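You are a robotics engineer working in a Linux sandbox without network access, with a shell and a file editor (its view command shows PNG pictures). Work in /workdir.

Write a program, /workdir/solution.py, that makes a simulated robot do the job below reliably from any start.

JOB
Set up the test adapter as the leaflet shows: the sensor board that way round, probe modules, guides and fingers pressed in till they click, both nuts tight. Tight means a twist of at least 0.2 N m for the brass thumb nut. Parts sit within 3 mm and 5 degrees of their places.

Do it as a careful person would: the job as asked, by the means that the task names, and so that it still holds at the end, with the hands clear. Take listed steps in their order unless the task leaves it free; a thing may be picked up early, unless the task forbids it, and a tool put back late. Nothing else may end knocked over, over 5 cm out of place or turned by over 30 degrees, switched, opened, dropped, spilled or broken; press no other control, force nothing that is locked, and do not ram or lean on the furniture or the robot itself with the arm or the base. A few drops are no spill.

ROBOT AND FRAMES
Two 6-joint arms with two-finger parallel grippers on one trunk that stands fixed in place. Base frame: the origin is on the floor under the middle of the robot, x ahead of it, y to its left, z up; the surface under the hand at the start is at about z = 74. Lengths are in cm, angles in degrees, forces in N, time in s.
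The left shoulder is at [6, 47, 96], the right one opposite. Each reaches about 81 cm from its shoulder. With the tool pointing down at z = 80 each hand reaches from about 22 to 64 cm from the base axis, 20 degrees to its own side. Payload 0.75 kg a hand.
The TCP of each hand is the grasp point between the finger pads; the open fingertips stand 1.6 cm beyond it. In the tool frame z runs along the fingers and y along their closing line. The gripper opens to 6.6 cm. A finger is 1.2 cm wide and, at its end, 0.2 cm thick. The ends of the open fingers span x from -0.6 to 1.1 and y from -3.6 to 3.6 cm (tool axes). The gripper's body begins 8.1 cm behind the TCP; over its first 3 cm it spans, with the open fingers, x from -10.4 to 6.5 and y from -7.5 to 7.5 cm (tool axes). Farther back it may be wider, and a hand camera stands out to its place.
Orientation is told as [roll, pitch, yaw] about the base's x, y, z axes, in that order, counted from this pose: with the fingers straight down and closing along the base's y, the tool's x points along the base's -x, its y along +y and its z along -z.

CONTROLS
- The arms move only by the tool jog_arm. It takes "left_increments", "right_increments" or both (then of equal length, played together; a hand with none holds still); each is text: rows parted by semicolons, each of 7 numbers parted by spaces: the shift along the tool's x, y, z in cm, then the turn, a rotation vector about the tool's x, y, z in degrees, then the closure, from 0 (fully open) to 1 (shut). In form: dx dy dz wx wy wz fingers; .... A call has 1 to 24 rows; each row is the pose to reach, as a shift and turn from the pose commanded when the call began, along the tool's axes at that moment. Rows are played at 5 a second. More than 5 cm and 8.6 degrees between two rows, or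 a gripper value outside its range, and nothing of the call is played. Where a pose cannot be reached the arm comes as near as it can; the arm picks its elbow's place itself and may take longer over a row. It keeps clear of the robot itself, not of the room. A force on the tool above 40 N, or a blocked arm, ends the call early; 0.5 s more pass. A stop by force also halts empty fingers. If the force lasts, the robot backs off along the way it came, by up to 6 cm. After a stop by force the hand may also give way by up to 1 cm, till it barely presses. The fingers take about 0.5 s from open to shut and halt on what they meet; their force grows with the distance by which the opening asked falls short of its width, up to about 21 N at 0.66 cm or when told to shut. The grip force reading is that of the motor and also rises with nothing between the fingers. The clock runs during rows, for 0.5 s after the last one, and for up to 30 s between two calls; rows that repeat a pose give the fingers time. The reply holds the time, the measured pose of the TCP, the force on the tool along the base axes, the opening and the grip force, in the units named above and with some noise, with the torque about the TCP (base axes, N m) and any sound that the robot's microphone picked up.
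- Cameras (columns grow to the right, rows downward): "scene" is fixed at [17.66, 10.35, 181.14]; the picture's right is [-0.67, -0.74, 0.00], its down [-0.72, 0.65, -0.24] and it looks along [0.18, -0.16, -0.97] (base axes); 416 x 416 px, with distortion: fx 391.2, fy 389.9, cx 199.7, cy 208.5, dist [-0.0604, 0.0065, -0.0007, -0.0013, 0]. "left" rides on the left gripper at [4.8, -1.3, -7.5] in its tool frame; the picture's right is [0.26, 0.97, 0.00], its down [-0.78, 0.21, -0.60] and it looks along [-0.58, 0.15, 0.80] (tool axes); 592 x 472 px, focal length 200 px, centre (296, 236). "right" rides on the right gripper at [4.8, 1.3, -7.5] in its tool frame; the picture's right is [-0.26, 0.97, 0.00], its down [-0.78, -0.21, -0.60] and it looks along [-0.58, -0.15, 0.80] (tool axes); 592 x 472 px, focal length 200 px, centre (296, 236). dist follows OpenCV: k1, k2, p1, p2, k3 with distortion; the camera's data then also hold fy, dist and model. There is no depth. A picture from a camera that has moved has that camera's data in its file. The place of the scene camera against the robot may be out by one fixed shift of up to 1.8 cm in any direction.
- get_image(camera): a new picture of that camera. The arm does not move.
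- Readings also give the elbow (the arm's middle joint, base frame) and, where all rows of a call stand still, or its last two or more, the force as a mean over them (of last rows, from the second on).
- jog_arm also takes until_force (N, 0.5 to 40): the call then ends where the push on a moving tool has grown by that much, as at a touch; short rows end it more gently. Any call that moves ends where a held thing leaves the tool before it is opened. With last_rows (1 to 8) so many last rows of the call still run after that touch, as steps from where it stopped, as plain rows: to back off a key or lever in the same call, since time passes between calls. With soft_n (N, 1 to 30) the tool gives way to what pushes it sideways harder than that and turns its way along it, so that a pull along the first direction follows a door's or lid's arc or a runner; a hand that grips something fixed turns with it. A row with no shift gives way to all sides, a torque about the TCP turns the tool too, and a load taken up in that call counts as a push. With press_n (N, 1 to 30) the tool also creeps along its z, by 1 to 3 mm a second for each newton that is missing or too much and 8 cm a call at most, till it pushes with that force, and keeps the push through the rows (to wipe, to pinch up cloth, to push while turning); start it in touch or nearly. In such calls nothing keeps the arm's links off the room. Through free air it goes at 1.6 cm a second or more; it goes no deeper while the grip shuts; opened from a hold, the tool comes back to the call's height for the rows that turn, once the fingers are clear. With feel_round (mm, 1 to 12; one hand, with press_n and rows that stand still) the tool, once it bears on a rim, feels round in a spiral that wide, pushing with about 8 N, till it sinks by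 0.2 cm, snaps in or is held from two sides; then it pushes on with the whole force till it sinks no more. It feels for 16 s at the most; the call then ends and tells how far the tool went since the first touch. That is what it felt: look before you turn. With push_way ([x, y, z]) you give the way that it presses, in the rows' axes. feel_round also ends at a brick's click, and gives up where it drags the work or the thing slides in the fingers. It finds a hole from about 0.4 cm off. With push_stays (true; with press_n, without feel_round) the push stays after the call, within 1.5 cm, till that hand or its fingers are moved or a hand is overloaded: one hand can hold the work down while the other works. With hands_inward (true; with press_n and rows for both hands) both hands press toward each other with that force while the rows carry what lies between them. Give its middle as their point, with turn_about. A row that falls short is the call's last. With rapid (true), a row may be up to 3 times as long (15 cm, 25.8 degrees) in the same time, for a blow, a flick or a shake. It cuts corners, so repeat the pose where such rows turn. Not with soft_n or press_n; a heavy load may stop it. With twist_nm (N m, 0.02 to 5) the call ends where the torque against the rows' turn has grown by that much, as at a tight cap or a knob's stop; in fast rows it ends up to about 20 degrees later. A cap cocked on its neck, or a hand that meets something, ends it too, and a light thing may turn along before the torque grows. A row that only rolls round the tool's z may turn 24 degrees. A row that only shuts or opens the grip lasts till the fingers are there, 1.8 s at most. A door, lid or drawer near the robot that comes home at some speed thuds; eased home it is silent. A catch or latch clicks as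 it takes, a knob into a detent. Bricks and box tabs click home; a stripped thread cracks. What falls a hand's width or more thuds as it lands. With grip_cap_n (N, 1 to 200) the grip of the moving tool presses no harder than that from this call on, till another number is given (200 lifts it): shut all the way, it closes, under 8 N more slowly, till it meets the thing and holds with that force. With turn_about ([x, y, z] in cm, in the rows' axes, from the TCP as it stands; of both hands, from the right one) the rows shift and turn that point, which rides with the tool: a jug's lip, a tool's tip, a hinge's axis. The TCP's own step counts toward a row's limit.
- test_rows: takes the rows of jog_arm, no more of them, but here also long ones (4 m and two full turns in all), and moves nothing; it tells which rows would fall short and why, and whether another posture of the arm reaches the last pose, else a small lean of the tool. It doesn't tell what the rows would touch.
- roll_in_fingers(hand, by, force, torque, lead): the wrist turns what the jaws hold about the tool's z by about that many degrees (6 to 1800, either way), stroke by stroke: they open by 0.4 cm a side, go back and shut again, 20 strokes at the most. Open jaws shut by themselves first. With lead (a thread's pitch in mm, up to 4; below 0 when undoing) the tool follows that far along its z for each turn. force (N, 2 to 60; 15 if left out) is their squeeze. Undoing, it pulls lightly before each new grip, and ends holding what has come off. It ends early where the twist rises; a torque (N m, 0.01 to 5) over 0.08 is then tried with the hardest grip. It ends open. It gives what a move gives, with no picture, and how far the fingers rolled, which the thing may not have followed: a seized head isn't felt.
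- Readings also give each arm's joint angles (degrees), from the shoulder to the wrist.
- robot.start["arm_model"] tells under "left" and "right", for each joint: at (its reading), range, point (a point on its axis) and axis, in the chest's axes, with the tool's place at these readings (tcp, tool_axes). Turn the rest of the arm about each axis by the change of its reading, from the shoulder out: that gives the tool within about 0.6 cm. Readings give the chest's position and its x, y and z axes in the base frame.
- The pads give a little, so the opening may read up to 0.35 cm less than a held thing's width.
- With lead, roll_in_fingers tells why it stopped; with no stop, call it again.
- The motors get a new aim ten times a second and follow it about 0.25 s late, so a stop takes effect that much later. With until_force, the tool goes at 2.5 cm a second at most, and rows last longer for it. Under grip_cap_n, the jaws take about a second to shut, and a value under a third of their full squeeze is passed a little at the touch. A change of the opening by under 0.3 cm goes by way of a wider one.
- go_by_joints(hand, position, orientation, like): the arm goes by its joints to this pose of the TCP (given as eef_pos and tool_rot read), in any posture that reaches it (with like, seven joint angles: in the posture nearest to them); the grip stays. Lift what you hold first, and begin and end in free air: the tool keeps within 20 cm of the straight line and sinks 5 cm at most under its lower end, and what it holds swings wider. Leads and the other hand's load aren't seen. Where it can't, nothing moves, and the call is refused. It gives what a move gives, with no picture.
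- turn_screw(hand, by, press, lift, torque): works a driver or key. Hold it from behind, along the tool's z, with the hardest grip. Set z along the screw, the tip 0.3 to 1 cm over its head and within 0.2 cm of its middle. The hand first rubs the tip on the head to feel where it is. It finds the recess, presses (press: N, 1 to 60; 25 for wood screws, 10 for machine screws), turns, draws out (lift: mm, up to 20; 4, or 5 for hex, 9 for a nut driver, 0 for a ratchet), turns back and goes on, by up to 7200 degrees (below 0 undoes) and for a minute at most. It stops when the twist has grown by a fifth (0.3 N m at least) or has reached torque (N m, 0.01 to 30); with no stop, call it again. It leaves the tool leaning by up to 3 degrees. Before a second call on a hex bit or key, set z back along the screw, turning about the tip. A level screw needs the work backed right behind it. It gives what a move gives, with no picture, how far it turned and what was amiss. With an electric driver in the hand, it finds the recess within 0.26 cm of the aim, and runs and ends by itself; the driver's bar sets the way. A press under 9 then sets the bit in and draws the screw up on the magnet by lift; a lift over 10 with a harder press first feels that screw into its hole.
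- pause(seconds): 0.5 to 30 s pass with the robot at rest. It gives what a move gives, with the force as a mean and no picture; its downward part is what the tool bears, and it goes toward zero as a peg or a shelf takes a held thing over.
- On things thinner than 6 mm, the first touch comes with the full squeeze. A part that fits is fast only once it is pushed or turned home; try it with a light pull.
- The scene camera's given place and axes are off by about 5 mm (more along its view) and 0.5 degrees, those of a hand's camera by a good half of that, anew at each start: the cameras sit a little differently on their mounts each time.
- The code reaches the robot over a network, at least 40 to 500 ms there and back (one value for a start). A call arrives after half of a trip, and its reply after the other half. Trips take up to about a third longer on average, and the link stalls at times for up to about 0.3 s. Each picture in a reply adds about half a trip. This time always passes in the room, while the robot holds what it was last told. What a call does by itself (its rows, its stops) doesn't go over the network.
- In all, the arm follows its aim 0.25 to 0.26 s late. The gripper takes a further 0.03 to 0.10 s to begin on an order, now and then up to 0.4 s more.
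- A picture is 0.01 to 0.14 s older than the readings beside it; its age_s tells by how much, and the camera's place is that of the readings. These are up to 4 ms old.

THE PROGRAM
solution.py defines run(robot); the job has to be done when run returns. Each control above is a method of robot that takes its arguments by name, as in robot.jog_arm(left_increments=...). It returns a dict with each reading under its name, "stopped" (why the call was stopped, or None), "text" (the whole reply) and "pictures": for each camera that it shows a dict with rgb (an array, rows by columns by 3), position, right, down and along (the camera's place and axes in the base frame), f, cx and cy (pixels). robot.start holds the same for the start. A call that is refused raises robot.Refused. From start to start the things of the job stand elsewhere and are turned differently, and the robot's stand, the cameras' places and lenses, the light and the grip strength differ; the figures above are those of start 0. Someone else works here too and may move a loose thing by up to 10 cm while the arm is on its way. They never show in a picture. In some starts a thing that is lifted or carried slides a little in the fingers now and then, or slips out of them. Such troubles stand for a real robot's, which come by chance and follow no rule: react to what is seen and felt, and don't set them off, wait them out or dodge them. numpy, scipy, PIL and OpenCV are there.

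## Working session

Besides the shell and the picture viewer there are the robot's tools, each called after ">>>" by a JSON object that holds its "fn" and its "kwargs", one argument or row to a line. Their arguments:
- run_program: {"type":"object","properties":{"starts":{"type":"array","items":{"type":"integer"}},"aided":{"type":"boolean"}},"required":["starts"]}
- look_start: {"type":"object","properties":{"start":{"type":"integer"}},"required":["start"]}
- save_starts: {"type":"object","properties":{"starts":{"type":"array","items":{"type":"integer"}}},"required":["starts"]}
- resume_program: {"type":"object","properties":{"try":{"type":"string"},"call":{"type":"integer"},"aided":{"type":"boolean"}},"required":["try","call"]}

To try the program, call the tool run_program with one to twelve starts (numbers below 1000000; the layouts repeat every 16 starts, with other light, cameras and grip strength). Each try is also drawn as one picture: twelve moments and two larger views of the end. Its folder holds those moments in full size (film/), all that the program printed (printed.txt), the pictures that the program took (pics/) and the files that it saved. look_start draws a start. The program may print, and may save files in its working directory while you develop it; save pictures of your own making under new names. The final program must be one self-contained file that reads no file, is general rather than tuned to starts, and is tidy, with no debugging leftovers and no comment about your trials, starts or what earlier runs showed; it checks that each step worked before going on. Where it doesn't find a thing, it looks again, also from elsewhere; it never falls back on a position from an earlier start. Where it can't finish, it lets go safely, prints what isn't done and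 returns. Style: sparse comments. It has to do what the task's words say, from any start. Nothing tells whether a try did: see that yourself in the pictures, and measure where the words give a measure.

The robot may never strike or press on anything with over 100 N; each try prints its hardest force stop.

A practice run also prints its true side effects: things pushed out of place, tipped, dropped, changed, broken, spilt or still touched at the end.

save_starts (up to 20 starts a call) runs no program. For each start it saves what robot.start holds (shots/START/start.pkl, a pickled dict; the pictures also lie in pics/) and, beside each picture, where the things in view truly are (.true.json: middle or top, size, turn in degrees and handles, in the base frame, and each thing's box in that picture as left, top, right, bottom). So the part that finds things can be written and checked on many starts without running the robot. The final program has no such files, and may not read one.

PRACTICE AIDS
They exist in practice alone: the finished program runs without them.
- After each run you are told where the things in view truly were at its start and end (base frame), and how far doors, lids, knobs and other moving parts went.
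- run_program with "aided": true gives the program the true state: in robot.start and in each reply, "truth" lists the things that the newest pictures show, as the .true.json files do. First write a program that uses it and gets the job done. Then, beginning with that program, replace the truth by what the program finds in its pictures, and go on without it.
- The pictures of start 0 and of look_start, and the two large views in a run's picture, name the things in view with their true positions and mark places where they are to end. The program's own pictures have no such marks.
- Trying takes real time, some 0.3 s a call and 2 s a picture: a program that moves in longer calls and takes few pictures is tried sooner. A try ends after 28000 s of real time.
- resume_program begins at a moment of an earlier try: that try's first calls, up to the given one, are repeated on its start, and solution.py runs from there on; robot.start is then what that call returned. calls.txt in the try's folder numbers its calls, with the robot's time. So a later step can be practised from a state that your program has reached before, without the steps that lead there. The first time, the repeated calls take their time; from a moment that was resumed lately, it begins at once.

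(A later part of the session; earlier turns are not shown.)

```bash
cd /workdir; ls; wc -l src/*.py; cat src/h_job.py
```

```text
aims.py
build.py
calib.py
collect.py
crops.py
dev.py
e1.py
e10.py
e11.py
e12.py
e13.py
e14.py
e15.py
e16.py
e17.py
e18.py
e19.py
e2.py
e20.py
e21.py
e22.py
e23.py
e24.py
e3.py
e4.py
e5.py
e6.py
e7.py
e8.py
e9.py
ed.py
exp.py
exp_mod1.py
expbase.py
fric.pkl
harness.py
kdata.pkl
kin.py
ld.py
lint.py
mod.sh
mont.py
o.sh
ortho.py
pics
pics.py
probe_lib.py
refit.py
replay.py
rig0.pkl
runs
scenes.pkl
sec.sh
seen.py
shots
sm.sh
solution.py
solution_046.py
solution_dev.py
spotlib.py
spots.py
src
src_035
src_038
src_039
src_041
src_043
src_050
src_052
src_054
src_058
src_059
src_old
start0
t1.py
t10.py
t11.py
t12.py
t13.py
t14.py
t15.py
t16.py
t17.py
t18.py
t19.py
t2.py
t20.py
t21.py
t22.py
t23.py
t24.py
t25.py
t26.py
t27.py
t28.py
t29.py
t3.py
t30.py
t31.py
t32.py
t33.py
t34.py
t35.py
t36.py
t37.py
t38.py
t39.py
t4.py
t40.py
t41.py
t42.py
t43.py
t44.py
t45.py
t46.py
t47.py
t48.py
t49.py
t5.py
t50.py
t51.py
t52.py
t53.py
t54.py
t55.py
t56.py
t57.py
t58.py
t59.py
t6.py
t60.py
t61.py
t62.py
t63.py
t64.py
t65.py
t66.py
t67.py
t68.py
t69.py
t7.py
t70.py
t8.py
t9.py
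v
   146 src/a_geom.py
   308 src/b_vision.py
   128 src/b_wcolour.py
   349 src/c_arm.py
    90 src/d_parts.py
   289 src/e_plan.py
   405 src/f_bench.py
   270 src/g_hands.py
   400 src/h_job.py
  2385 total


# -------------------------------------------------------------------- the job

PROBES = ((0, 0), (0, 0), (-0.12, 0), (0.12, 0), (0, 0.12), (0, -0.12), (-0.24, 0), (0.24, 0), (0, 0.24), (0, -0.24))
NUDGES = ((4, 0), (7, 0), (6, 4), (6, -4), (8, 0))
SHOVES = ((4, 0), (7, 0), (10, 0), (10, -5), (13, 0), (13, 5), (13, -4), (16, 0), (16, 7), (16, -5), (20, 0), (20, -6))
NAIL = np.array([1.0, 0.0, 1.68])
PITCH, TIGHT = 0.125, 0.26
ATTEMPTS = 12


class Job(Hands):
    """Carries out the leaflet's steps."""

    def __init__(self, robot):
        super().__init__(robot)
        self.mark = self.unheard = 0

    def clicked(self):
        """Whether the part in work has clicked and not come loose again."""
        return self.heard[self.mark:][-1:] == ['snap']

    def line_up(self, arm, view, seat):
        """The base plate's pose in this view, told by the part that has the seat's hole."""
        base = self.every(BASE)[0]
        T = self.rig.learn_base(arm, view, BASE.shape, self.in_view(base))
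        T = self.rig.base() if T is None else T
        for thing in self.things:
            thing.pose = self.rig.base() @ inv(base.pose) @ thing.pose if thing.done else thing.pose
        base.pose = self.rig.base()
        dbg('  base', between(base.pose, T))
        if seat.host:
            host = self.every(seat.host)[0]
            own = inv(base.pose) @ host.pose
            fit = refine(view, host.kind.shape, T @ own, T @ own, spread(0.1, 0.1, 0.04, 0.15, 0.15, 0.3),
                         self.in_view(host), (4, 3, 2, 2))
            dbg('  host %.2f' % fit.share, between(T @ own, fit.pose))
            T = fit.pose @ inv(own) if fit.share > 0.4 else T
        return T

    def take_aim(self, seat):
        """Measures the held part and its seat in one picture; returns the part's goal."""
        view = self.hold.arm.look()
        goal = self.line_up(self.hold.arm, view, seat) @ self.hold.goal
        self.inspect(view)
        return goal

    def offset(self, goal, point):
        return apply(self.hold.place, point) - apply(goal, point)

    def across(self, probe):
        """A level shift that is told outward from the shoulder and to the left of that."""
        out = self.hold.arm.outward(self.hold.arm.pose)
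        return probe[0] * out + probe[1] * np.cross(UP, out)

    def enter(self, seat, foot, tipped=np.eye(4)):
        """Pecks with the part's foot till it sinks into its hole; returns the goal and the sideways aim."""
        hold, arm = self.hold, self.hold.arm
        self.go(arm, hold.tool(shifted(self.rig.base() @ hold.goal @ tipped, (seat.entry + 2) * UP)))
        goal = self.take_aim(seat)
        for k, probe in enumerate(PROBES):
            aside = self.across(probe) + seat.beyond * unit(arm.pose[:3, 2] * [1, 1, 0])
            T = hold.tool(shifted(goal @ tipped, aside + seat.entry * UP))
            awkward = strain(arm, T) > 4 + strain(arm, goal @ hold.grip.pose)
            if awkward or hold.turned > (8 if hold.grip.cornered else 30):
                raise Halt('the %s has turned too far in the fingers' % seat.kind.name)
            arm.slide(arm.hover(T, apply(hold.pose, foot), 0.6, 0.06) + seat.reach)
            dbg('land', probe, self.offset(goal, foot) - seat.entry * UP, arm.reply[arm.side + '_ft_force'][2], between(goal @ tipped, hold.place)[3:])
            q, on_aim = arm.q, norm((self.offset(goal, foot) - aside)[:2]) < 0.45
            for down, outward in NUDGES:
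                if on_aim and self.offset(goal, foot)[2] > seat.entry - seat.depth:
                    arm.push(q, down, outward, apply(hold.place, foot))
                    on_aim = self.offset(goal, foot)[2] < seat.entry + 0.07 + 0.03 * k
                    dbg('   push', down, outward, self.offset(goal, foot) - seat.entry * UP, arm.reply[arm.side + '_ft_force'][2])
            felt, enough = seat.entry - self.offset(goal, foot)[2], seat.depth / (1 if seat.entry > 1 else 2)
            goal = self.take_aim(seat)
            seen, lean = self.offset(goal, foot), lean_of(inv(goal @ tipped) @ hold.place)
            dbg('   seen', seen - seat.entry * UP, 'lean %.1f' % lean)
            sunk = min(felt, (seat.entry - seen[2]) / 0.7) > enough
            if self.clicked() or sunk and norm(seen[:2]) < 0.45 and lean < 7:
                return goal, seen * [1, 1, 0] / 2
        raise Halt('the %s does not go into its hole' % seat.kind.name)

    def lower(self, seat, goal, aside, height):
        """Leads the held part down its studs or hole; where it catches, it is lifted a little and led down anew."""
        hold, arm = self.hold, self.hold.arm

        def above():
            return hold.place[2, 3] - goal[2, 3]

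        for probe in PROBES[1:6]:
            if any(probe):
                arm.move(shifted(arm.pose, 0.7 * UP), 0.6)
            for h in np.linspace(above(), height, int(max(above() - height, 0) / 1.6) + 2)[1:]:
                arm.move(hold.tool(shifted(goal, aside + self.across(probe) + h * UP)), 0.6)
                dbg('  lower %.2f' % h, gap(goal, hold.place), arm.reply[arm.side + '_ft_force'])
                if above() - h + 0.05 * arm.reply[arm.side + '_ft_force'][2] > 0.85:
                    break
            if above() < height + 0.7 or self.clicked():
                return
        if above() > seat.entry - 0.6 or seat.way != 'span':
            raise Halt('the %s jams' % seat.kind.name)

    def bear(self, arm, shoves, travel, keep=3.5):
        """Pushes down, and to and fro, ever harder till it clicks or has sunk that far; then eases off to keep."""
        q, floor = arm.q, arm.pose[2, 3] - travel
        point = apply(arm.pose, PAD)
        for down, outward in shoves:
            if self.clicked() or arm.pose[2, 3] < floor:
                break
            arm.push(q, down, outward, point)
            dbg('   bear', down, outward, apply(arm.pose, PAD) - point, arm.reply[arm.side + '_ft_force'])
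        arm.push(arm.q, keep, 0, point)

    def click(self, seat):
        """Pushes the part home; one that is down but silent is held askew, and rights itself in a loosened grip."""
        hold, arm = self.hold, self.hold.arm
        goal, aside = self.enter(seat, -seat.kind.foot * UP)
        if seat.entry > 1.5:
            self.lower(seat, goal, aside, 0.3)
        for loosen in (False, True):
            if loosen:
                dbg('  loosen', gap(goal, hold.place))
                arm.fingers(arm.width + 0.6)
                arm.fingers(0, 4)
            self.bear(arm, SHOVES[:len(SHOVES) if loosen else -2], hold.place[2, 3] - goal[2, 3] + 0.6, seat.keep)
            if self.clicked():
                return
            if hold.place[2, 3] - goal[2, 3] > (0.3 if seat.entry < 1 else 1.0):
                raise Halt('the %s does not go home' % seat.kind.name)

    def slip_on(self, seat):
        self.lower(seat, *self.enter(seat, np.zeros(3)), seat.release)

    def span(self, seat):
        """Puts a plate on both studs: the hole near the hand first, then the far one."""
        hold, arm = self.hold, self.hold.arm
        side = 1 if apply(hold.grip.pose, PAD - (0, 0, 2))[1] > 0 else -1
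        hinge = frame((0, side * STUD, 0))

        def tipped(lift, swing=0.0):
            return hinge @ frame(turn=rz(swing) @ rx(-side * lift)) @ inv(hinge)

        goal, aside = self.enter(seat, hinge[:3, 3], tipped(3))
        bias = 0.0
        for swing in (0, 0, 0.6, -0.6, 1.2, -1.2, 1.8, -1.8):
            arm.move(hold.tool(shifted(goal @ tipped(2.5, swing - bias), aside + (seat.entry - 0.7) * UP)), 0.5)
            arm.move(hold.tool(shifted(goal @ tipped(-0.3, swing - bias), aside + (seat.entry - 0.8) * UP)), 0.5)
            bias += 0.6 * (between(goal, hold.place)[5] - swing)
            goal = self.take_aim(seat)
            dbg('level', swing, '%.2f' % bias, self.offset(goal, hinge[:3, 3]) - seat.entry * UP, self.offset(goal, -hinge[:3, 3]) - seat.entry * UP)
            if self.offset(goal, -hinge[:3, 3])[2] < seat.entry - 0.4:
                return self.lower(seat, goal, aside, seat.release)
        raise Halt('the %s does not go over the far stud' % seat.kind.name)

    def examine(self, seat):
        """Looks at a part that was let go over its seat; returns its pose in the seat's frame."""
        thing, arm = seat.thing, self.active
        if arm is None or norm(gap(arm.pose, thing.pose)[:2]) > 16:
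            arm = self.vantage(thing.pose[:2, 3], 22.0)
        if arm is None:
            raise Halt('no camera gets a view of the %s' % thing.kind.name)
        view, least, thing.astray = arm.look(), 0.72 if thing.astray else 0.52, True
        goal = self.line_up(arm, view, seat) @ seat.pose
        goal = min((goal @ turn for turn in thing.kind.turns), key=lambda T: norm(between(T, thing.pose)[3:]))
        tip, turn = (1.5, 0.7) if thing.kind in TOPS else (3.0, 0.01 if thing.kind.round else 3.0)
        top = min(seat.entry + 0.3, gap(goal, thing.pose)[2] + (2.5 if thing.kind in TOPS else 0.9))
        tries = [(goal, 0.2)] + [(shifted(goal, h * UP), 0.35) for h in np.arange(0.5, top, 0.7)]
        if seat.entry < 1:
            tries += [(goal @ frame((0, 0, -0.2), rot(lean)) @ frame(0.7 * UP), 0.2)
                      for lean in ((11, 0, 0), (-11, 0, 0), (22, 0, 0), (-22, 0, 0), (0, 12, 0), (0, -12, 0))]
        fits = [locate(view, thing.kind.shape, T, spread(0.1, 0.1, up, tip, tip, turn), self.placed())
                for T, up in tries]
        fit = max(fits, key=lambda f: min(1.0, f.count / 8) * f.share + 0.07 * (f is fits[0])
                  + 0.2 * colour_match(view, thing, f.pose))
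        dbg('examine', ['%.2f' % f.share for f in fits], '%d' % fit.count, 'tint %.2f' % colour_match(view, thing, fit.pose), between(goal, fit.pose), self.heard[self.mark:], snap('examine', view, [(thing.kind.shape, fit.pose)]))
        if fit.share + 0.4 * min(colour_match(view, thing, fit.pose), 0.5) < least:
            seat.filled = False
            raise Halt('the %s is not on its seat' % thing.kind.name)
        thing.pose, thing.astray = fit.pose, False
        return inv(goal) @ fit.pose

    def press(self, seat, spot):
        """Presses on a spot of a part with the shut fingers."""
        thing = seat.thing
        room, point, options = Room(self.placed(thing)), apply(thing.pose, spot), []
        for arm in self.arms:
            for heading in range(-180, 180, 15):
                for tilt in range(15, 48, 4):
                    R = leaning(heading, tilt)
                    T = frame(point - R @ NAIL, R)
                    options.append((max(strain(arm, T), strain(arm, shifted(T, 2 * UP))) + (tilt / 35) ** 4
                                    + (arm is not self.active), arm, T))
        options = [(cost + tightness(*np.subtract(room.clearance(arm.side, shifted(T, -0.4 * UP), 0.0), 0.15)), arm, T)
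                   for cost, arm, T in sorted(options, key=lambda option: option[0])[:40]]
        cost, arm, T = min(options, key=lambda option: option[0])
        dbg('press', arm.side, '%.2f' % cost, '%.0f %.0f' % (yaw_of(T @ frame(turn=DOWN)), 180 - lean_of(T)))
        if cost == np.inf:
            raise Halt('no finger gets to the %s' % thing.kind.name)
        self.widen(arm, 0.0)
        self.go(arm, shifted(T, 2.2 * UP))
        self.examine(seat)
        T = shifted(T, apply(thing.pose, spot) - point)
        if norm(apply(thing.pose, spot) - point) < 0.6:
            arm.slide(arm.hover(T, NAIL, 0.7, 0.12) + 0.1)
            dbg('  touch', gap(T, arm.pose), arm.reply[arm.side + '_ft_force'])
            self.bear(arm, SHOVES if seat.host is BAR else SHOVES[:3], 1.6)
        arm.move(shifted(arm.pose, 2 * UP - 1.5 * arm.pose[:3, 2]), 1.0)
        self.widen(arm, 3.0)

    def finish(self, seat):
        """Checks a part that was let go, and presses it down where it has not clicked or hangs on a stud."""
        kind = seat.kind
        top = np.array([0.65 * kind.round * (seat.way != 'click'), 0, skin(kind.shape)[:, 2].max()])
        spots = [np.array([0, y, TOPS[kind]]) for y in (-7.7, 7.7)] if seat.way == 'span' else [top]
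        for attempt in range(4):
            off = self.examine(seat)
            if kind is NUT:
                return self.tighten(seat)
            high = max(spots, key=lambda spot: apply(off, spot)[2])
            level = apply(off, high)[2] - high[2] < 0.25 and lean_of(off) < 4.5 + 3 * (kind not in TOPS)
            if self.clicked() if seat.way == 'click' else level and norm(off[:2, 3]) < 0.5:
                return
            if attempt == 3 or norm(off[:2, 3]) > 0.5 or seat.way == 'click' and not (seat.host and lean_of(off) < 12):
                break
            seat.filled = False
            self.press(seat, high)
            seat.filled = True
        seat.filled = False
        raise Halt('the %s does not sit right' % kind.name)

    def wrench(self, nut, low):
        """The arm and grip that turn a nut best, and the headings from and to which they can."""
        room = Room(self.placed(nut))
        for limit, least in ((1.0, 45), (3.5, 20)):
            options = []
            for arm in self.arms:
                ahead = np.degrees(np.arctan2(*arm.outward(frame(low))[1::-1]))
                for grip in NUT.rests[0].grips[:7]:
                    good = [h for h in ahead + np.arange(-55, 56, 5)
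                            if all(strain(arm, frame(low + up * UP, rz(h)) @ grip.pose) < limit for up in (-0.2, 1.2))
                            and min(room.clearance(arm.side, frame(low, rz(h)) @ grip.pose, 3.6)) > 0.2]
                    if good and least <= round(np.ptp(good)) < 5 * len(good):
                        options.append((np.ptp(good) - 2.5 * grip.tilt, arm, grip, good[-1], good[0]))
            if options:
                return max(options, key=lambda option: option[0])[1:]
        raise Halt('no hand can turn the nut')

    def tighten(self, seat):
        """Turns the nut down stroke by stroke, till the wrist has felt it tight on the bar in two of them."""
        nut, low = seat.thing, apply(self.rig.base(), seat.pose[:3, 3])
        arm, grip, first, last = self.wrench(nut, low)
        place, heights, twists = nut.pose[:3, 3].copy(), [], []
        dbg('tighten', arm.side, grip.tilt, first, last)

        def tool(heading, up=0.0):
            return frame(place + up * UP, rz(heading)) @ grip.pose

        def arc(start, end, sink):
            path = [arm.q]
            for heading in np.linspace(start, end, int(abs(end - start) / 7.2) + 2)[1:]:
                path.append(arm.joints(tool(heading, -sink), path[-1]))
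            return path[1:]

        self.widen(arm, 3.7)
        self.go(arm, tool(first, 2.5))
        for stroke in range(int(4500 / (first - last))):
            stalled = len(heights) > 6 and heights[-6] - place[2] < 0.08
            near = place[2] - low[2] < (0.5 if stalled else 0.27)
            if stroke % 3 == 0 or near:
                view = arm.look()
                low = apply(self.line_up(arm, view, seat), seat.pose[:3, 3])
                fit = locate(view, NUT.shape, frame(np.r_[low[:2], place[2]]), spread(0.06, 0.06, 0.15, 0.7, 0.7, 0.01))
                if fit.share > 0.45 and abs(fit.pose[2, 3] - place[2]) < 0.3:
                    place, nut.pose = np.r_[(low[:2] + fit.pose[:2, 3]) / 2, max(fit.pose[2, 3], low[2])], fit.pose
                dbg('stroke', stroke, 'h %.2f %.2f share %.2f' % (place[2] - low[2], fit.pose[2, 3] - low[2], fit.share), stroke % 9 or snap('nut', view, [(NUT.shape, fit.pose)]))
            if stroke == 0:
                arm.slide(arm.hover(tool(first), PAD, 1.5, 0.15))
            heights.append(place[2])
            if len(heights) > 15 and heights[-15] - place[2] < 0.05:
                break
            steps, hard = np.linspace(first, last, int((first - last) / 14) + 2 if near else 2), 0
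            for start, end in zip(steps, steps[1:]):
                arm.follow(arc(start, end, 0.12), 0.0 if start == first else None)
                if arm.width < 1.8:
                    raise Halt('the fingers miss the nut')
                twists.append(arm.reply[arm.side + '_moment'] @ arm.pose[:3, 2] / arm.pose[2, 2])
                hard += near and twists[-1] - min(np.median(twists), 0) > TIGHT
                dbg(near and say('    tw %.2f %d' % (twists[-1], hard), arm.width, arm.reply[arm.side + '_ft_force']))
                if hard > 1:
                    break
            seat.strokes.append(hard)
            if sum(seat.strokes[-3:]) > 2:
                arm.follow([arm.q], 3.7)
                return arm.move(shifted(arm.pose, 2 * UP - 2 * arm.pose[:3, 2]), 1.5)
            place[2] -= PITCH * (first - last) / 360 * (not near)
            arm.follow(arc(end, first, 0.0), 3.7)
        if nut.pose[2, 3] < low[2] - 0.15:  # it sinks so low only when it is upside down
            nut.rest, nut.pose, seat.filled = NUT.rests[-1], frame(low) @ NUT.rests[-1].pose, False
        raise Halt('the nut does not get tight')

    def fetch(self, seat):
        """Picks the seat's part up, by way of the table where it needs another hand or grip."""
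        if seat.thing is None:
            spare = [thing for thing in self.every(seat.kind) if not thing.done]
            seat.thing = max(spare, key=lambda thing: thing.pose[1, 3] * np.sign(seat.pose[1, 3] + 0.1))
        thing = seat.thing
        for _ in range(6):
            if self.hold is None:
                for lost in (thing.holder, thing):
                    if lost and lost.astray:
                        self.find(lost)
                home = self.rig.base() @ seat.pose
                fitted = norm(gap(home, thing.pose)[:2]) < 1
                self.pick(self.plan(thing, seat), max(3.5, thing.kind.foot * bool(thing.holder) + 1.6,
                                                      fitted * (seat.entry + 1.5 + gap(thing.pose, home)[2])))
            if self.hold.rest is None:
                return
            if self.hold.goal is None:
                self.set_aside()
            else:
                self.put_down()
        raise Halt('the %s cannot be brought to its seat' % thing.kind.name)

    def settle(self, seat):
        """Notes that a part is in its place."""
        seat.thing.done = True
        if seat.kind is not NUT:
            seat.thing.pose = min((self.rig.base() @ seat.pose @ turn for turn in seat.kind.turns),
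                                  key=lambda T: norm(between(T, seat.thing.pose)[3:]))

    def install(self, seat):
        self.mark = len(self.heard)
        for attempt in range(ATTEMPTS):
            dbg('=====', seat.kind.name, seat.pose[:3, 3], 'attempt', attempt, 'call', self.robot.n)
            try:
                if attempt:
                    if self.recover():  # a part that got away over its seat may have fallen into place
                        seat.filled = norm(gap(self.rig.base() @ seat.pose, seat.thing.pose)[:2]) < 2.5
                    if self.hold and self.hold.rest is None and self.hold.tries > (not seat.kind.rests[0].steady):
                        self.set_aside()
                if not seat.filled:
                    self.fetch(seat)
                    self.mark, self.hold.tries = len(self.heard), self.hold.tries + 1
                    getattr(self, seat.way)(seat)
                    seat.filled = True
                    self.let_go(self.hold.place)
                self.finish(seat)
                return self.settle(seat)
            except (Halt, self.robot.Refused, np.linalg.LinAlgError) as why:
                print('%s: %s' % (seat.kind.name, why))
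                dbg('HALT', why)
        raise Halt('the %s could not be fitted' % seat.kind.name)

    def secure(self, seats):
        """Presses guides or fingers home again if too few clicks hold; one that has come out is fitted anew."""
        fast = [seat for seat in seats if seat.way == 'click' and seat.thing and seat.thing.done]
        uppermost = BAR if self.every(BAR)[0].done else CARRIER

        def lacking():
            return len(fast) - self.heard.count('snap') + self.heard.count('pop') - self.unheard

        for seat in 2 * [seat for seat in reversed(fast) if seat.host is uppermost]:
            if lacking() > 0:
                dbg('===== secure guide', seat.pose[:3, 3], 'attempt 0 call', self.robot.n)
                try:
                    self.mark = len(self.heard)
                    self.press(seat, skin(seat.kind.shape)[:, 2].max() * UP)
                    self.settle(seat)
                except (Halt, self.robot.Refused) as why:
                    print(why)
                    dbg('HALT', why)
                    self.recover()
                if not seat.filled:
                    seat.thing.done = False
                    self.install(seat)
        self.unheard += lacking()

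    def withdraw(self):
        """Puts down what is held and takes the hands away."""
        for action in (self.recover, lambda: self.hold and self.set_aside(),
                       lambda: self.active and self.go(self.active, sided(self.active.side, ASIDE))):
            try:
                action()
            except (Halt, self.robot.Refused) as why:
                print(why)


def run(robot):
    job, seats = Job(robot), sum(leaflet_steps(), [])
    try:
        job.survey()
        for seat in seats:
            job.install(seat)
            job.secure(seats)
    except Exception as why:
        print('Stopped: %s. Not done: %s.' % (why, ', '.join(
            seat.kind.name for seat in seats if not (seat.thing and seat.thing.done))))
    job.withdraw()
```

```bash
cd /workdir; cat src/g_hands.py
```

```text
# ------------------------------------------------------- picking and carrying

class Hold:
    """A planned or made grip on a thing; pose is the thing's in the tool's frame, and goal where it is to go.

    With a rest, the goal is a place on the table on the way; without, it is the seat in the base plate's frame.
    """

    def __init__(self, arm, thing, grip, source, goal, rest=None):
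        self.arm, self.thing, self.grip, self.source, self.goal, self.rest = arm, thing, grip, source, goal, rest
        self.pose, self.width, self.rough = inv(grip.pose), grip.width, grip.rough
        self.anchor, self.turned, self.tries = None, 0.0, 0

    @property
    def place(self):
        return self.arm.pose @ self.pose

    @property
    def empty(self):
        return self.arm.width < 0.2

    def mistrust(self):
        """Notes that the thing hangs in some unknown way, and so has to go back to the table."""
        self.rough, self.goal, self.rest, self.width = True, None, self.thing.rest, self.arm.width + 0.2

    def tool(self, T):
        return T @ inv(self.pose)


class Hands(Bench):
    """Chooses grips, picks things up and puts them down."""

    def stances(self, thing, pose, grips, spare, rise, pivot=0.0):
        """For each arm and grip that suit the thing at that pose: the cost, the tool's pose and no rest."""
        room = Room(self.placed(thing) + [(thing.kind.shape, pose)])
        found = {(arm, grip): stance(arm, thing.kind.turns[:1 if grip.rough else None], pose, grip, room, spare, rise,
                                     pivot=pivot)
                 for arm in self.arms for grip in grips}
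        return {key: (cost + key[1].cost, T, None) for key, (cost, T) in found.items() if T is not None}

    def cheapest(self, thing, pose, ends, bound=np.inf):
        """Of the grips that suit the end of a move, the best for the thing at that pose too: its cost and the move."""
        room, best = Room(self.placed(thing) + [(thing.kind.shape, pose)]), (bound, None)
        for (arm, grip), (cost, there, rest) in sorted(ends.items(), key=lambda item: item[1][0]):
            if cost < best[0]:
                more, here = stance(arm, thing.kind.turns, pose, grip, room, 1.2, 4, best[0] - cost)
                if here is not None:
                    best = cost + more, Hold(arm, thing, grip, here, there @ inv(grip.level.pose), rest)
        return best if best[1] else (np.inf, None)

    def free_places(self, thing, rest):
        """Poses on the bare mat, well clear of the other things."""
        room, poses = Room(self.placed(thing)), []
        outline = apply(rest.pose, skin(thing.kind.shape)[::7]) * [1, 1, 0]
        outline = np.vstack([outline + step for step in corners((-1.5, 1.5), (-1.5, 1.5), (0,))])
        for place in corners(np.arange(29, 52, 4.4), np.arange(-30, 31, 5), (TABLE,)):
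            for yaw in range(0, max(rest.span, 1), 30):
                level = frame(place, rz(yaw))
                ground = apply(level, outline)
                if ground[:, 0].min() > 23 and tint(self.scene, 'mat', ground[None])[0] > 0.9 \
                        and room.distance(thing.kind.shape, level @ rest.pose) > 3.5:
                    poses.append(level @ rest.pose)
        return poses

    def relay(self, thing, onward, bounds):
        """Ends of moves on the table, for the arms and grips in bounds, from which the onward moves can be made.

        onward holds the ends of these for each way to lie; an end has to cost less than its bound.
        """
        ends, bounds, base = {}, dict(bounds), self.rig.base()
        for rest in [rest for rest in onward if rest.steady and onward[rest] and bounds]:
            for pose in self.free_places(thing, rest):
                more = 0.02 * (norm(gap(pose, thing.pose)[:2]) + norm(gap(pose, base)[:2]))
                more += self.cheapest(thing, pose, onward[rest], max(bounds.values()) - more)[0]
                room = Room(self.placed(thing) + [(thing.kind.shape, pose)])
                for (arm, grip), bound in bounds.items():
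                    left = bound - more - grip.cost
                    if left > 0:
                        cost, T = stance(arm, thing.kind.turns, pose, grip.level, room, 1.2, 4, left)
                        if T is not None:
                            ends[arm, grip] = more + grip.cost + cost, T, rest
                            bounds[arm, grip] = ends[arm, grip][0] - 0.1
            if ends:
                break
        return ends

    def salvage(self, thing):
        """A move by any grip, for a thing that lies awkwardly; it has no goal yet."""
        found = self.stances(thing, thing.pose, rough_grips(thing.kind.shape, thing.rest), 0.6, 4)
        if not found:
            thing.astray = True
            self.misses.append((thing.rest, thing.pose))
            raise Halt('no grip gets at the %s' % thing.kind.name)
        (arm, grip), (_, T, _) = min(found.items(), key=lambda item: item[1][0] + 0.3 * item[0][1].width)
        dbg('salvage', arm.side, grip.heading, grip.tilt, grip.width)
        return Hold(arm, thing, grip, T, None, thing.rest)

    def plan(self, thing, seat):
        """The next move of a thing: to its seat, or else to a place on the table from which it can go on."""
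        if thing.fumbles > 1 and thing.holder is None and thing.kind not in TOPS:
            return self.salvage(thing)
        base, rests = self.rig.base(), thing.kind.rests
        goal = base @ shifted(seat.pose, seat.release * UP)

        def at_seat(rest):
            return self.stances(thing, goal, [grip for grip in rest.grips if not grip.cant], 0.3,
                                seat.entry + 2 - seat.release, 5.0 * (seat.way == 'click'))

        cost, hold = self.cheapest(thing, thing.pose, at_seat(thing.rest))
        dbg('plan', thing.kind.name, 'direct %.2f' % cost, hold and (hold.arm.side, hold.grip.heading, hold.grip.tilt))
        if hold:
            hold.goal = shifted(inv(base) @ hold.goal, -seat.release * UP)
        if cost < 4.3:
            return hold
        bound, onward = np.clip(cost - 2.5, 4.3, 25), {rest: at_seat(rest) for rest in rests}
        if not any(onward.values()):
            raise Halt('no hand gets to the seat of the %s' % thing.kind.name)
        starts = {key: bound - start[0] + key[1].cost
                  for key, start in self.stances(thing, thing.pose, thing.rest.grips, 1.2, 4).items()}
        hold = self.cheapest(thing, thing.pose, self.relay(thing, onward, starts))[1] or hold
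        for rest in [rest for rest in [thing.rest] + rests[1:2] if rest.steady and starts]:
            if hold is None:
                ends = self.relay(thing, onward, {(arm, grip): 16 for arm in self.arms for grip in rest.grips})
                hold = self.cheapest(thing, thing.pose, self.relay(thing, {rest: ends}, starts))[1]
        if hold is None:
            return self.salvage(thing)
        dbg(hold.rest and say('  staged', rests.index(hold.rest), hold.arm.side, hold.grip.heading, hold.grip.tilt, hold.grip.cant, hold.goal[:3, 3], '%.0f' % yaw_of(hold.goal @ inv(hold.rest.pose))))
        return hold

    def opening(self, arm, T, widths, margin):
        """The widest of these openings at which the fingers have room."""
        room, widths = Room(self.placed()), np.minimum(widths, OPEN)
        clear = np.array([room.clearance(arm.side, T, width)[0] for width in widths])
        return widths[clear >= min(margin, clear[0] - 0.03)].max()

    def pick(self, hold, lift):
        arm, thing, grip = hold.arm, hold.thing, hold.grip
        own, T = inv(thing.pose) @ hold.source, hold.source
        width = self.opening(arm, T, grip.width + np.array([1.2, 1.7, 2.2]) - 0.6 * grip.rough, 0.4)
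        thing.fumbles += 1
        self.widen(arm, width)
        for _ in range(2):
            self.go(arm, shifted(T, 4 * UP))
            if not grip.rough:
                self.sight(arm, thing)
            T, before = thing.pose @ own, T
            if norm(gap(before, T)[:2]) < 0.9:
                break
        if strain(arm, T) == np.inf or min(Room(self.placed()).clearance(arm.side, T, width - 0.2)) < -0.25:
            raise Halt('the %s needs another grip' % thing.kind.name)
        arm.slide(arm.hover(T, PAD, 1.8, 0.16))
        arm.fingers(0, 4)
        dbg('grip', '%.2f of %.2f' % (arm.width, grip.width), gap(T, arm.pose))
        if grip.rough and arm.width > 0.3:
            hold.mistrust()
        if not -0.38 < arm.width - hold.width < 0.25:
            thing.astray = arm.width < 0.5 or thing.holder is None
            self.misses.append((thing.rest, thing.pose))
            arm.fingers(width)
            raise Halt('the grip on the %s went wrong' % thing.kind.name)
        hold.pose = shifted(inv(grip.pose), (apply(inv(arm.pose) @ T, PAD) - PAD) * [1, 0, 1])
        self.hold, thing.holder, thing.fumbles = hold, None, 0
        arm.move(shifted(arm.pose, lift * UP), 1.5)
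        if self.inspect(arm.look()) < (0.25 if thing.kind in TOPS or thing.kind is GUIDE else 0.42):
            hold.mistrust()

    def inspect(self, view):
        """Measures how the thing has slid and pivoted between the pads; returns how well that was seen."""
        hold, pad = self.hold, frame(PAD)
        if hold.empty:
            raise Halt('the %s has left the fingers' % hold.thing.kind.name)
        if hold.rough:
            return 1.0
        if hold.arm.width < hold.width - 0.9:
            hold.mistrust()
            raise Halt('the %s has slid round in the fingers' % hold.thing.kind.name)
        own = hold.grip.pose @ pad
        step = between(pad, hold.pose @ own) * [1, 0, 1, 0, 1, 0]
        step[:3] = step[:3] if hold.anchor is None else hold.anchor
        prior = nudge(pad, step) @ inv(own)

        def measure(slide, pivot, twist=0.25):
            cov = np.linalg.inv(carried(spread(slide, 0.03, slide, twist, pivot, twist), inv(pad) @ prior))
            cov[4:, 4:] += np.diag([(hold.grip.cant / 2) ** 2, 4.0 * hold.grip.cornered])
            return locate(view, hold.thing.kind.shape, hold.arm.pose @ prior, np.linalg.inv(cov), self.placed())

        fit = first = measure(*((0.14, 1.5) if hold.anchor is None else (0.06, 4.0)))
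        for play in ((0.4, 10.0), (0.25, 15.0, 6.0), (0.5, 30.0)):
            other = measure(*play)
            fit = other if other.share > fit.share + 0.1 and other.count > fit.count else fit
            if fit.share > 0.62:
                break
        hold.pose = inv(hold.arm.pose) @ fit.pose
        step = between(pad, hold.pose @ own)
        hold.turned = norm(step[3:])
        if fit is not first or hold.anchor is None:
            hold.anchor = step[:3] * [1, 0, 1]
        dbg('  held %.2f %.2f n %d' % (first.share, fit.share, fit.count), step, hold.arm.width, snap('held', view, [(hold.thing.kind.shape, fit.pose)]))
        return fit.share

    def let_go(self, pose):
        """Opens the fingers as far as there is room and draws the hand back; the thing is then at that pose."""
        hold, arm = self.hold, self.hold.arm
        width = self.opening(arm, arm.pose, hold.width + np.array([0.5, 0.8, 1.1, 1.4]), 0.15)
        arm.fingers(width)
        dbg('  release %.2f %.2f' % (width, arm.width))
        if arm.width > width + 0.15:
            arm.fingers(arm.width + 0.4)
        hold.thing.pose, hold.thing.rest, self.hold = pose, hold.rest or hold.thing.kind.rests[0], None
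        away = shifted(arm.pose, 2 * UP - 2 * arm.pose[:3, 2])
        try:
            arm.move(away, 1.5)
        except Halt:  # the robot may halt as the fingers lose touch with the thing
            arm.move(away, 1.5)

    def put_down(self):
        """Sets the held thing on the table: level, or as it hangs if it has turned too far in the fingers."""
        hold, arm = self.hold, self.hold.arm

        def on_table():
            planned, T = hold.goal @ hold.grip.level.pose, hold.tool(hold.goal)
            if hold.grip.cant or strain(arm, T) > strain(arm, planned) + 3 or norm(gap(planned, T)[3:]) > 15:
                T = planned
            lowest = apply(T, np.vstack([TIP_CORNERS, apply(hold.pose, skin(hold.thing.kind.shape))]))[:, 2].min()
            return shifted(T, (TABLE - lowest) * UP)

        self.go(arm, shifted(on_table(), 2.5 * UP))
        self.inspect(arm.look())
        arm.slide(arm.hover(on_table(), PAD, 0.8, 0.4) + 0.12)
        dbg('put', gap(arm.pose, on_table()), arm.reply[arm.side + '_ft_force'])
        askew = norm(gap(hold.goal, hold.place)[3:5]) > 20 + abs(hold.grip.cant)
        hold.thing.astray = askew or hold.rough or not hold.rest.steady
        self.let_go(shifted(hold.goal, (hold.place - hold.goal)[:3, 3] * [1, 1, 0]))

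    def set_aside(self):
        """Puts the held thing on the table, where the hand can get at it again with ease."""
        hold, room = self.hold, Room(self.placed())
        handy, kind = sided(hold.arm.side, frame((38, -14, TABLE))), hold.thing.kind
        for rest in [hold.rest] if hold.rough else sorted(kind.rests, key=lambda rest: not rest.steady):
            for pose in sorted(self.free_places(hold.thing, rest), key=lambda T: norm(gap(T, handy)[:2])):
                T = stance(hold.arm, kind.turns, pose, hold.grip.level, room, 1.2, 4, 2.5, 10.0)[1]
                if T is not None:
                    hold.goal, hold.rest = T @ inv(hold.grip.level.pose), rest
                    return self.put_down()
        raise Halt('there is no room for the %s' % kind.name)

    def recover(self):
        """Brings the hand into free air after a mishap; returns whether it has lost or given up what it held."""
        arm, hold = self.active, self.hold
        if arm is None:
            return False
        arm.take(self.robot.pause(seconds=1.0))
        if hold and hold.empty:
            hold.thing.pose, hold.thing.astray, self.hold = hold.place, True, None
        if hold is None and arm.closure == 1 and arm.width > 0.4:
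            arm.fingers(arm.width + 1)
        on_stud = self.hold and norm(hold.place[:2, 3] - self.rig.base()[:2, 3]) < 11
        rise = self.rig.base()[2, 3] + STUD_TOP + hold.thing.kind.foot + 1.2 - hold.place[2, 3] if on_stud else 0
        try:
            arm.move(shifted(arm.pose, np.clip(max(rise, 83 - arm.pose[2, 3]), 1.5, 11) * UP), 1.2)
        except Halt:
            if self.hold is None:
                raise
            hold.thing.astray = True
            self.let_go(hold.place)
        if self.hold:
            self.inspect(arm.look())
        return self.hold is not hold
```

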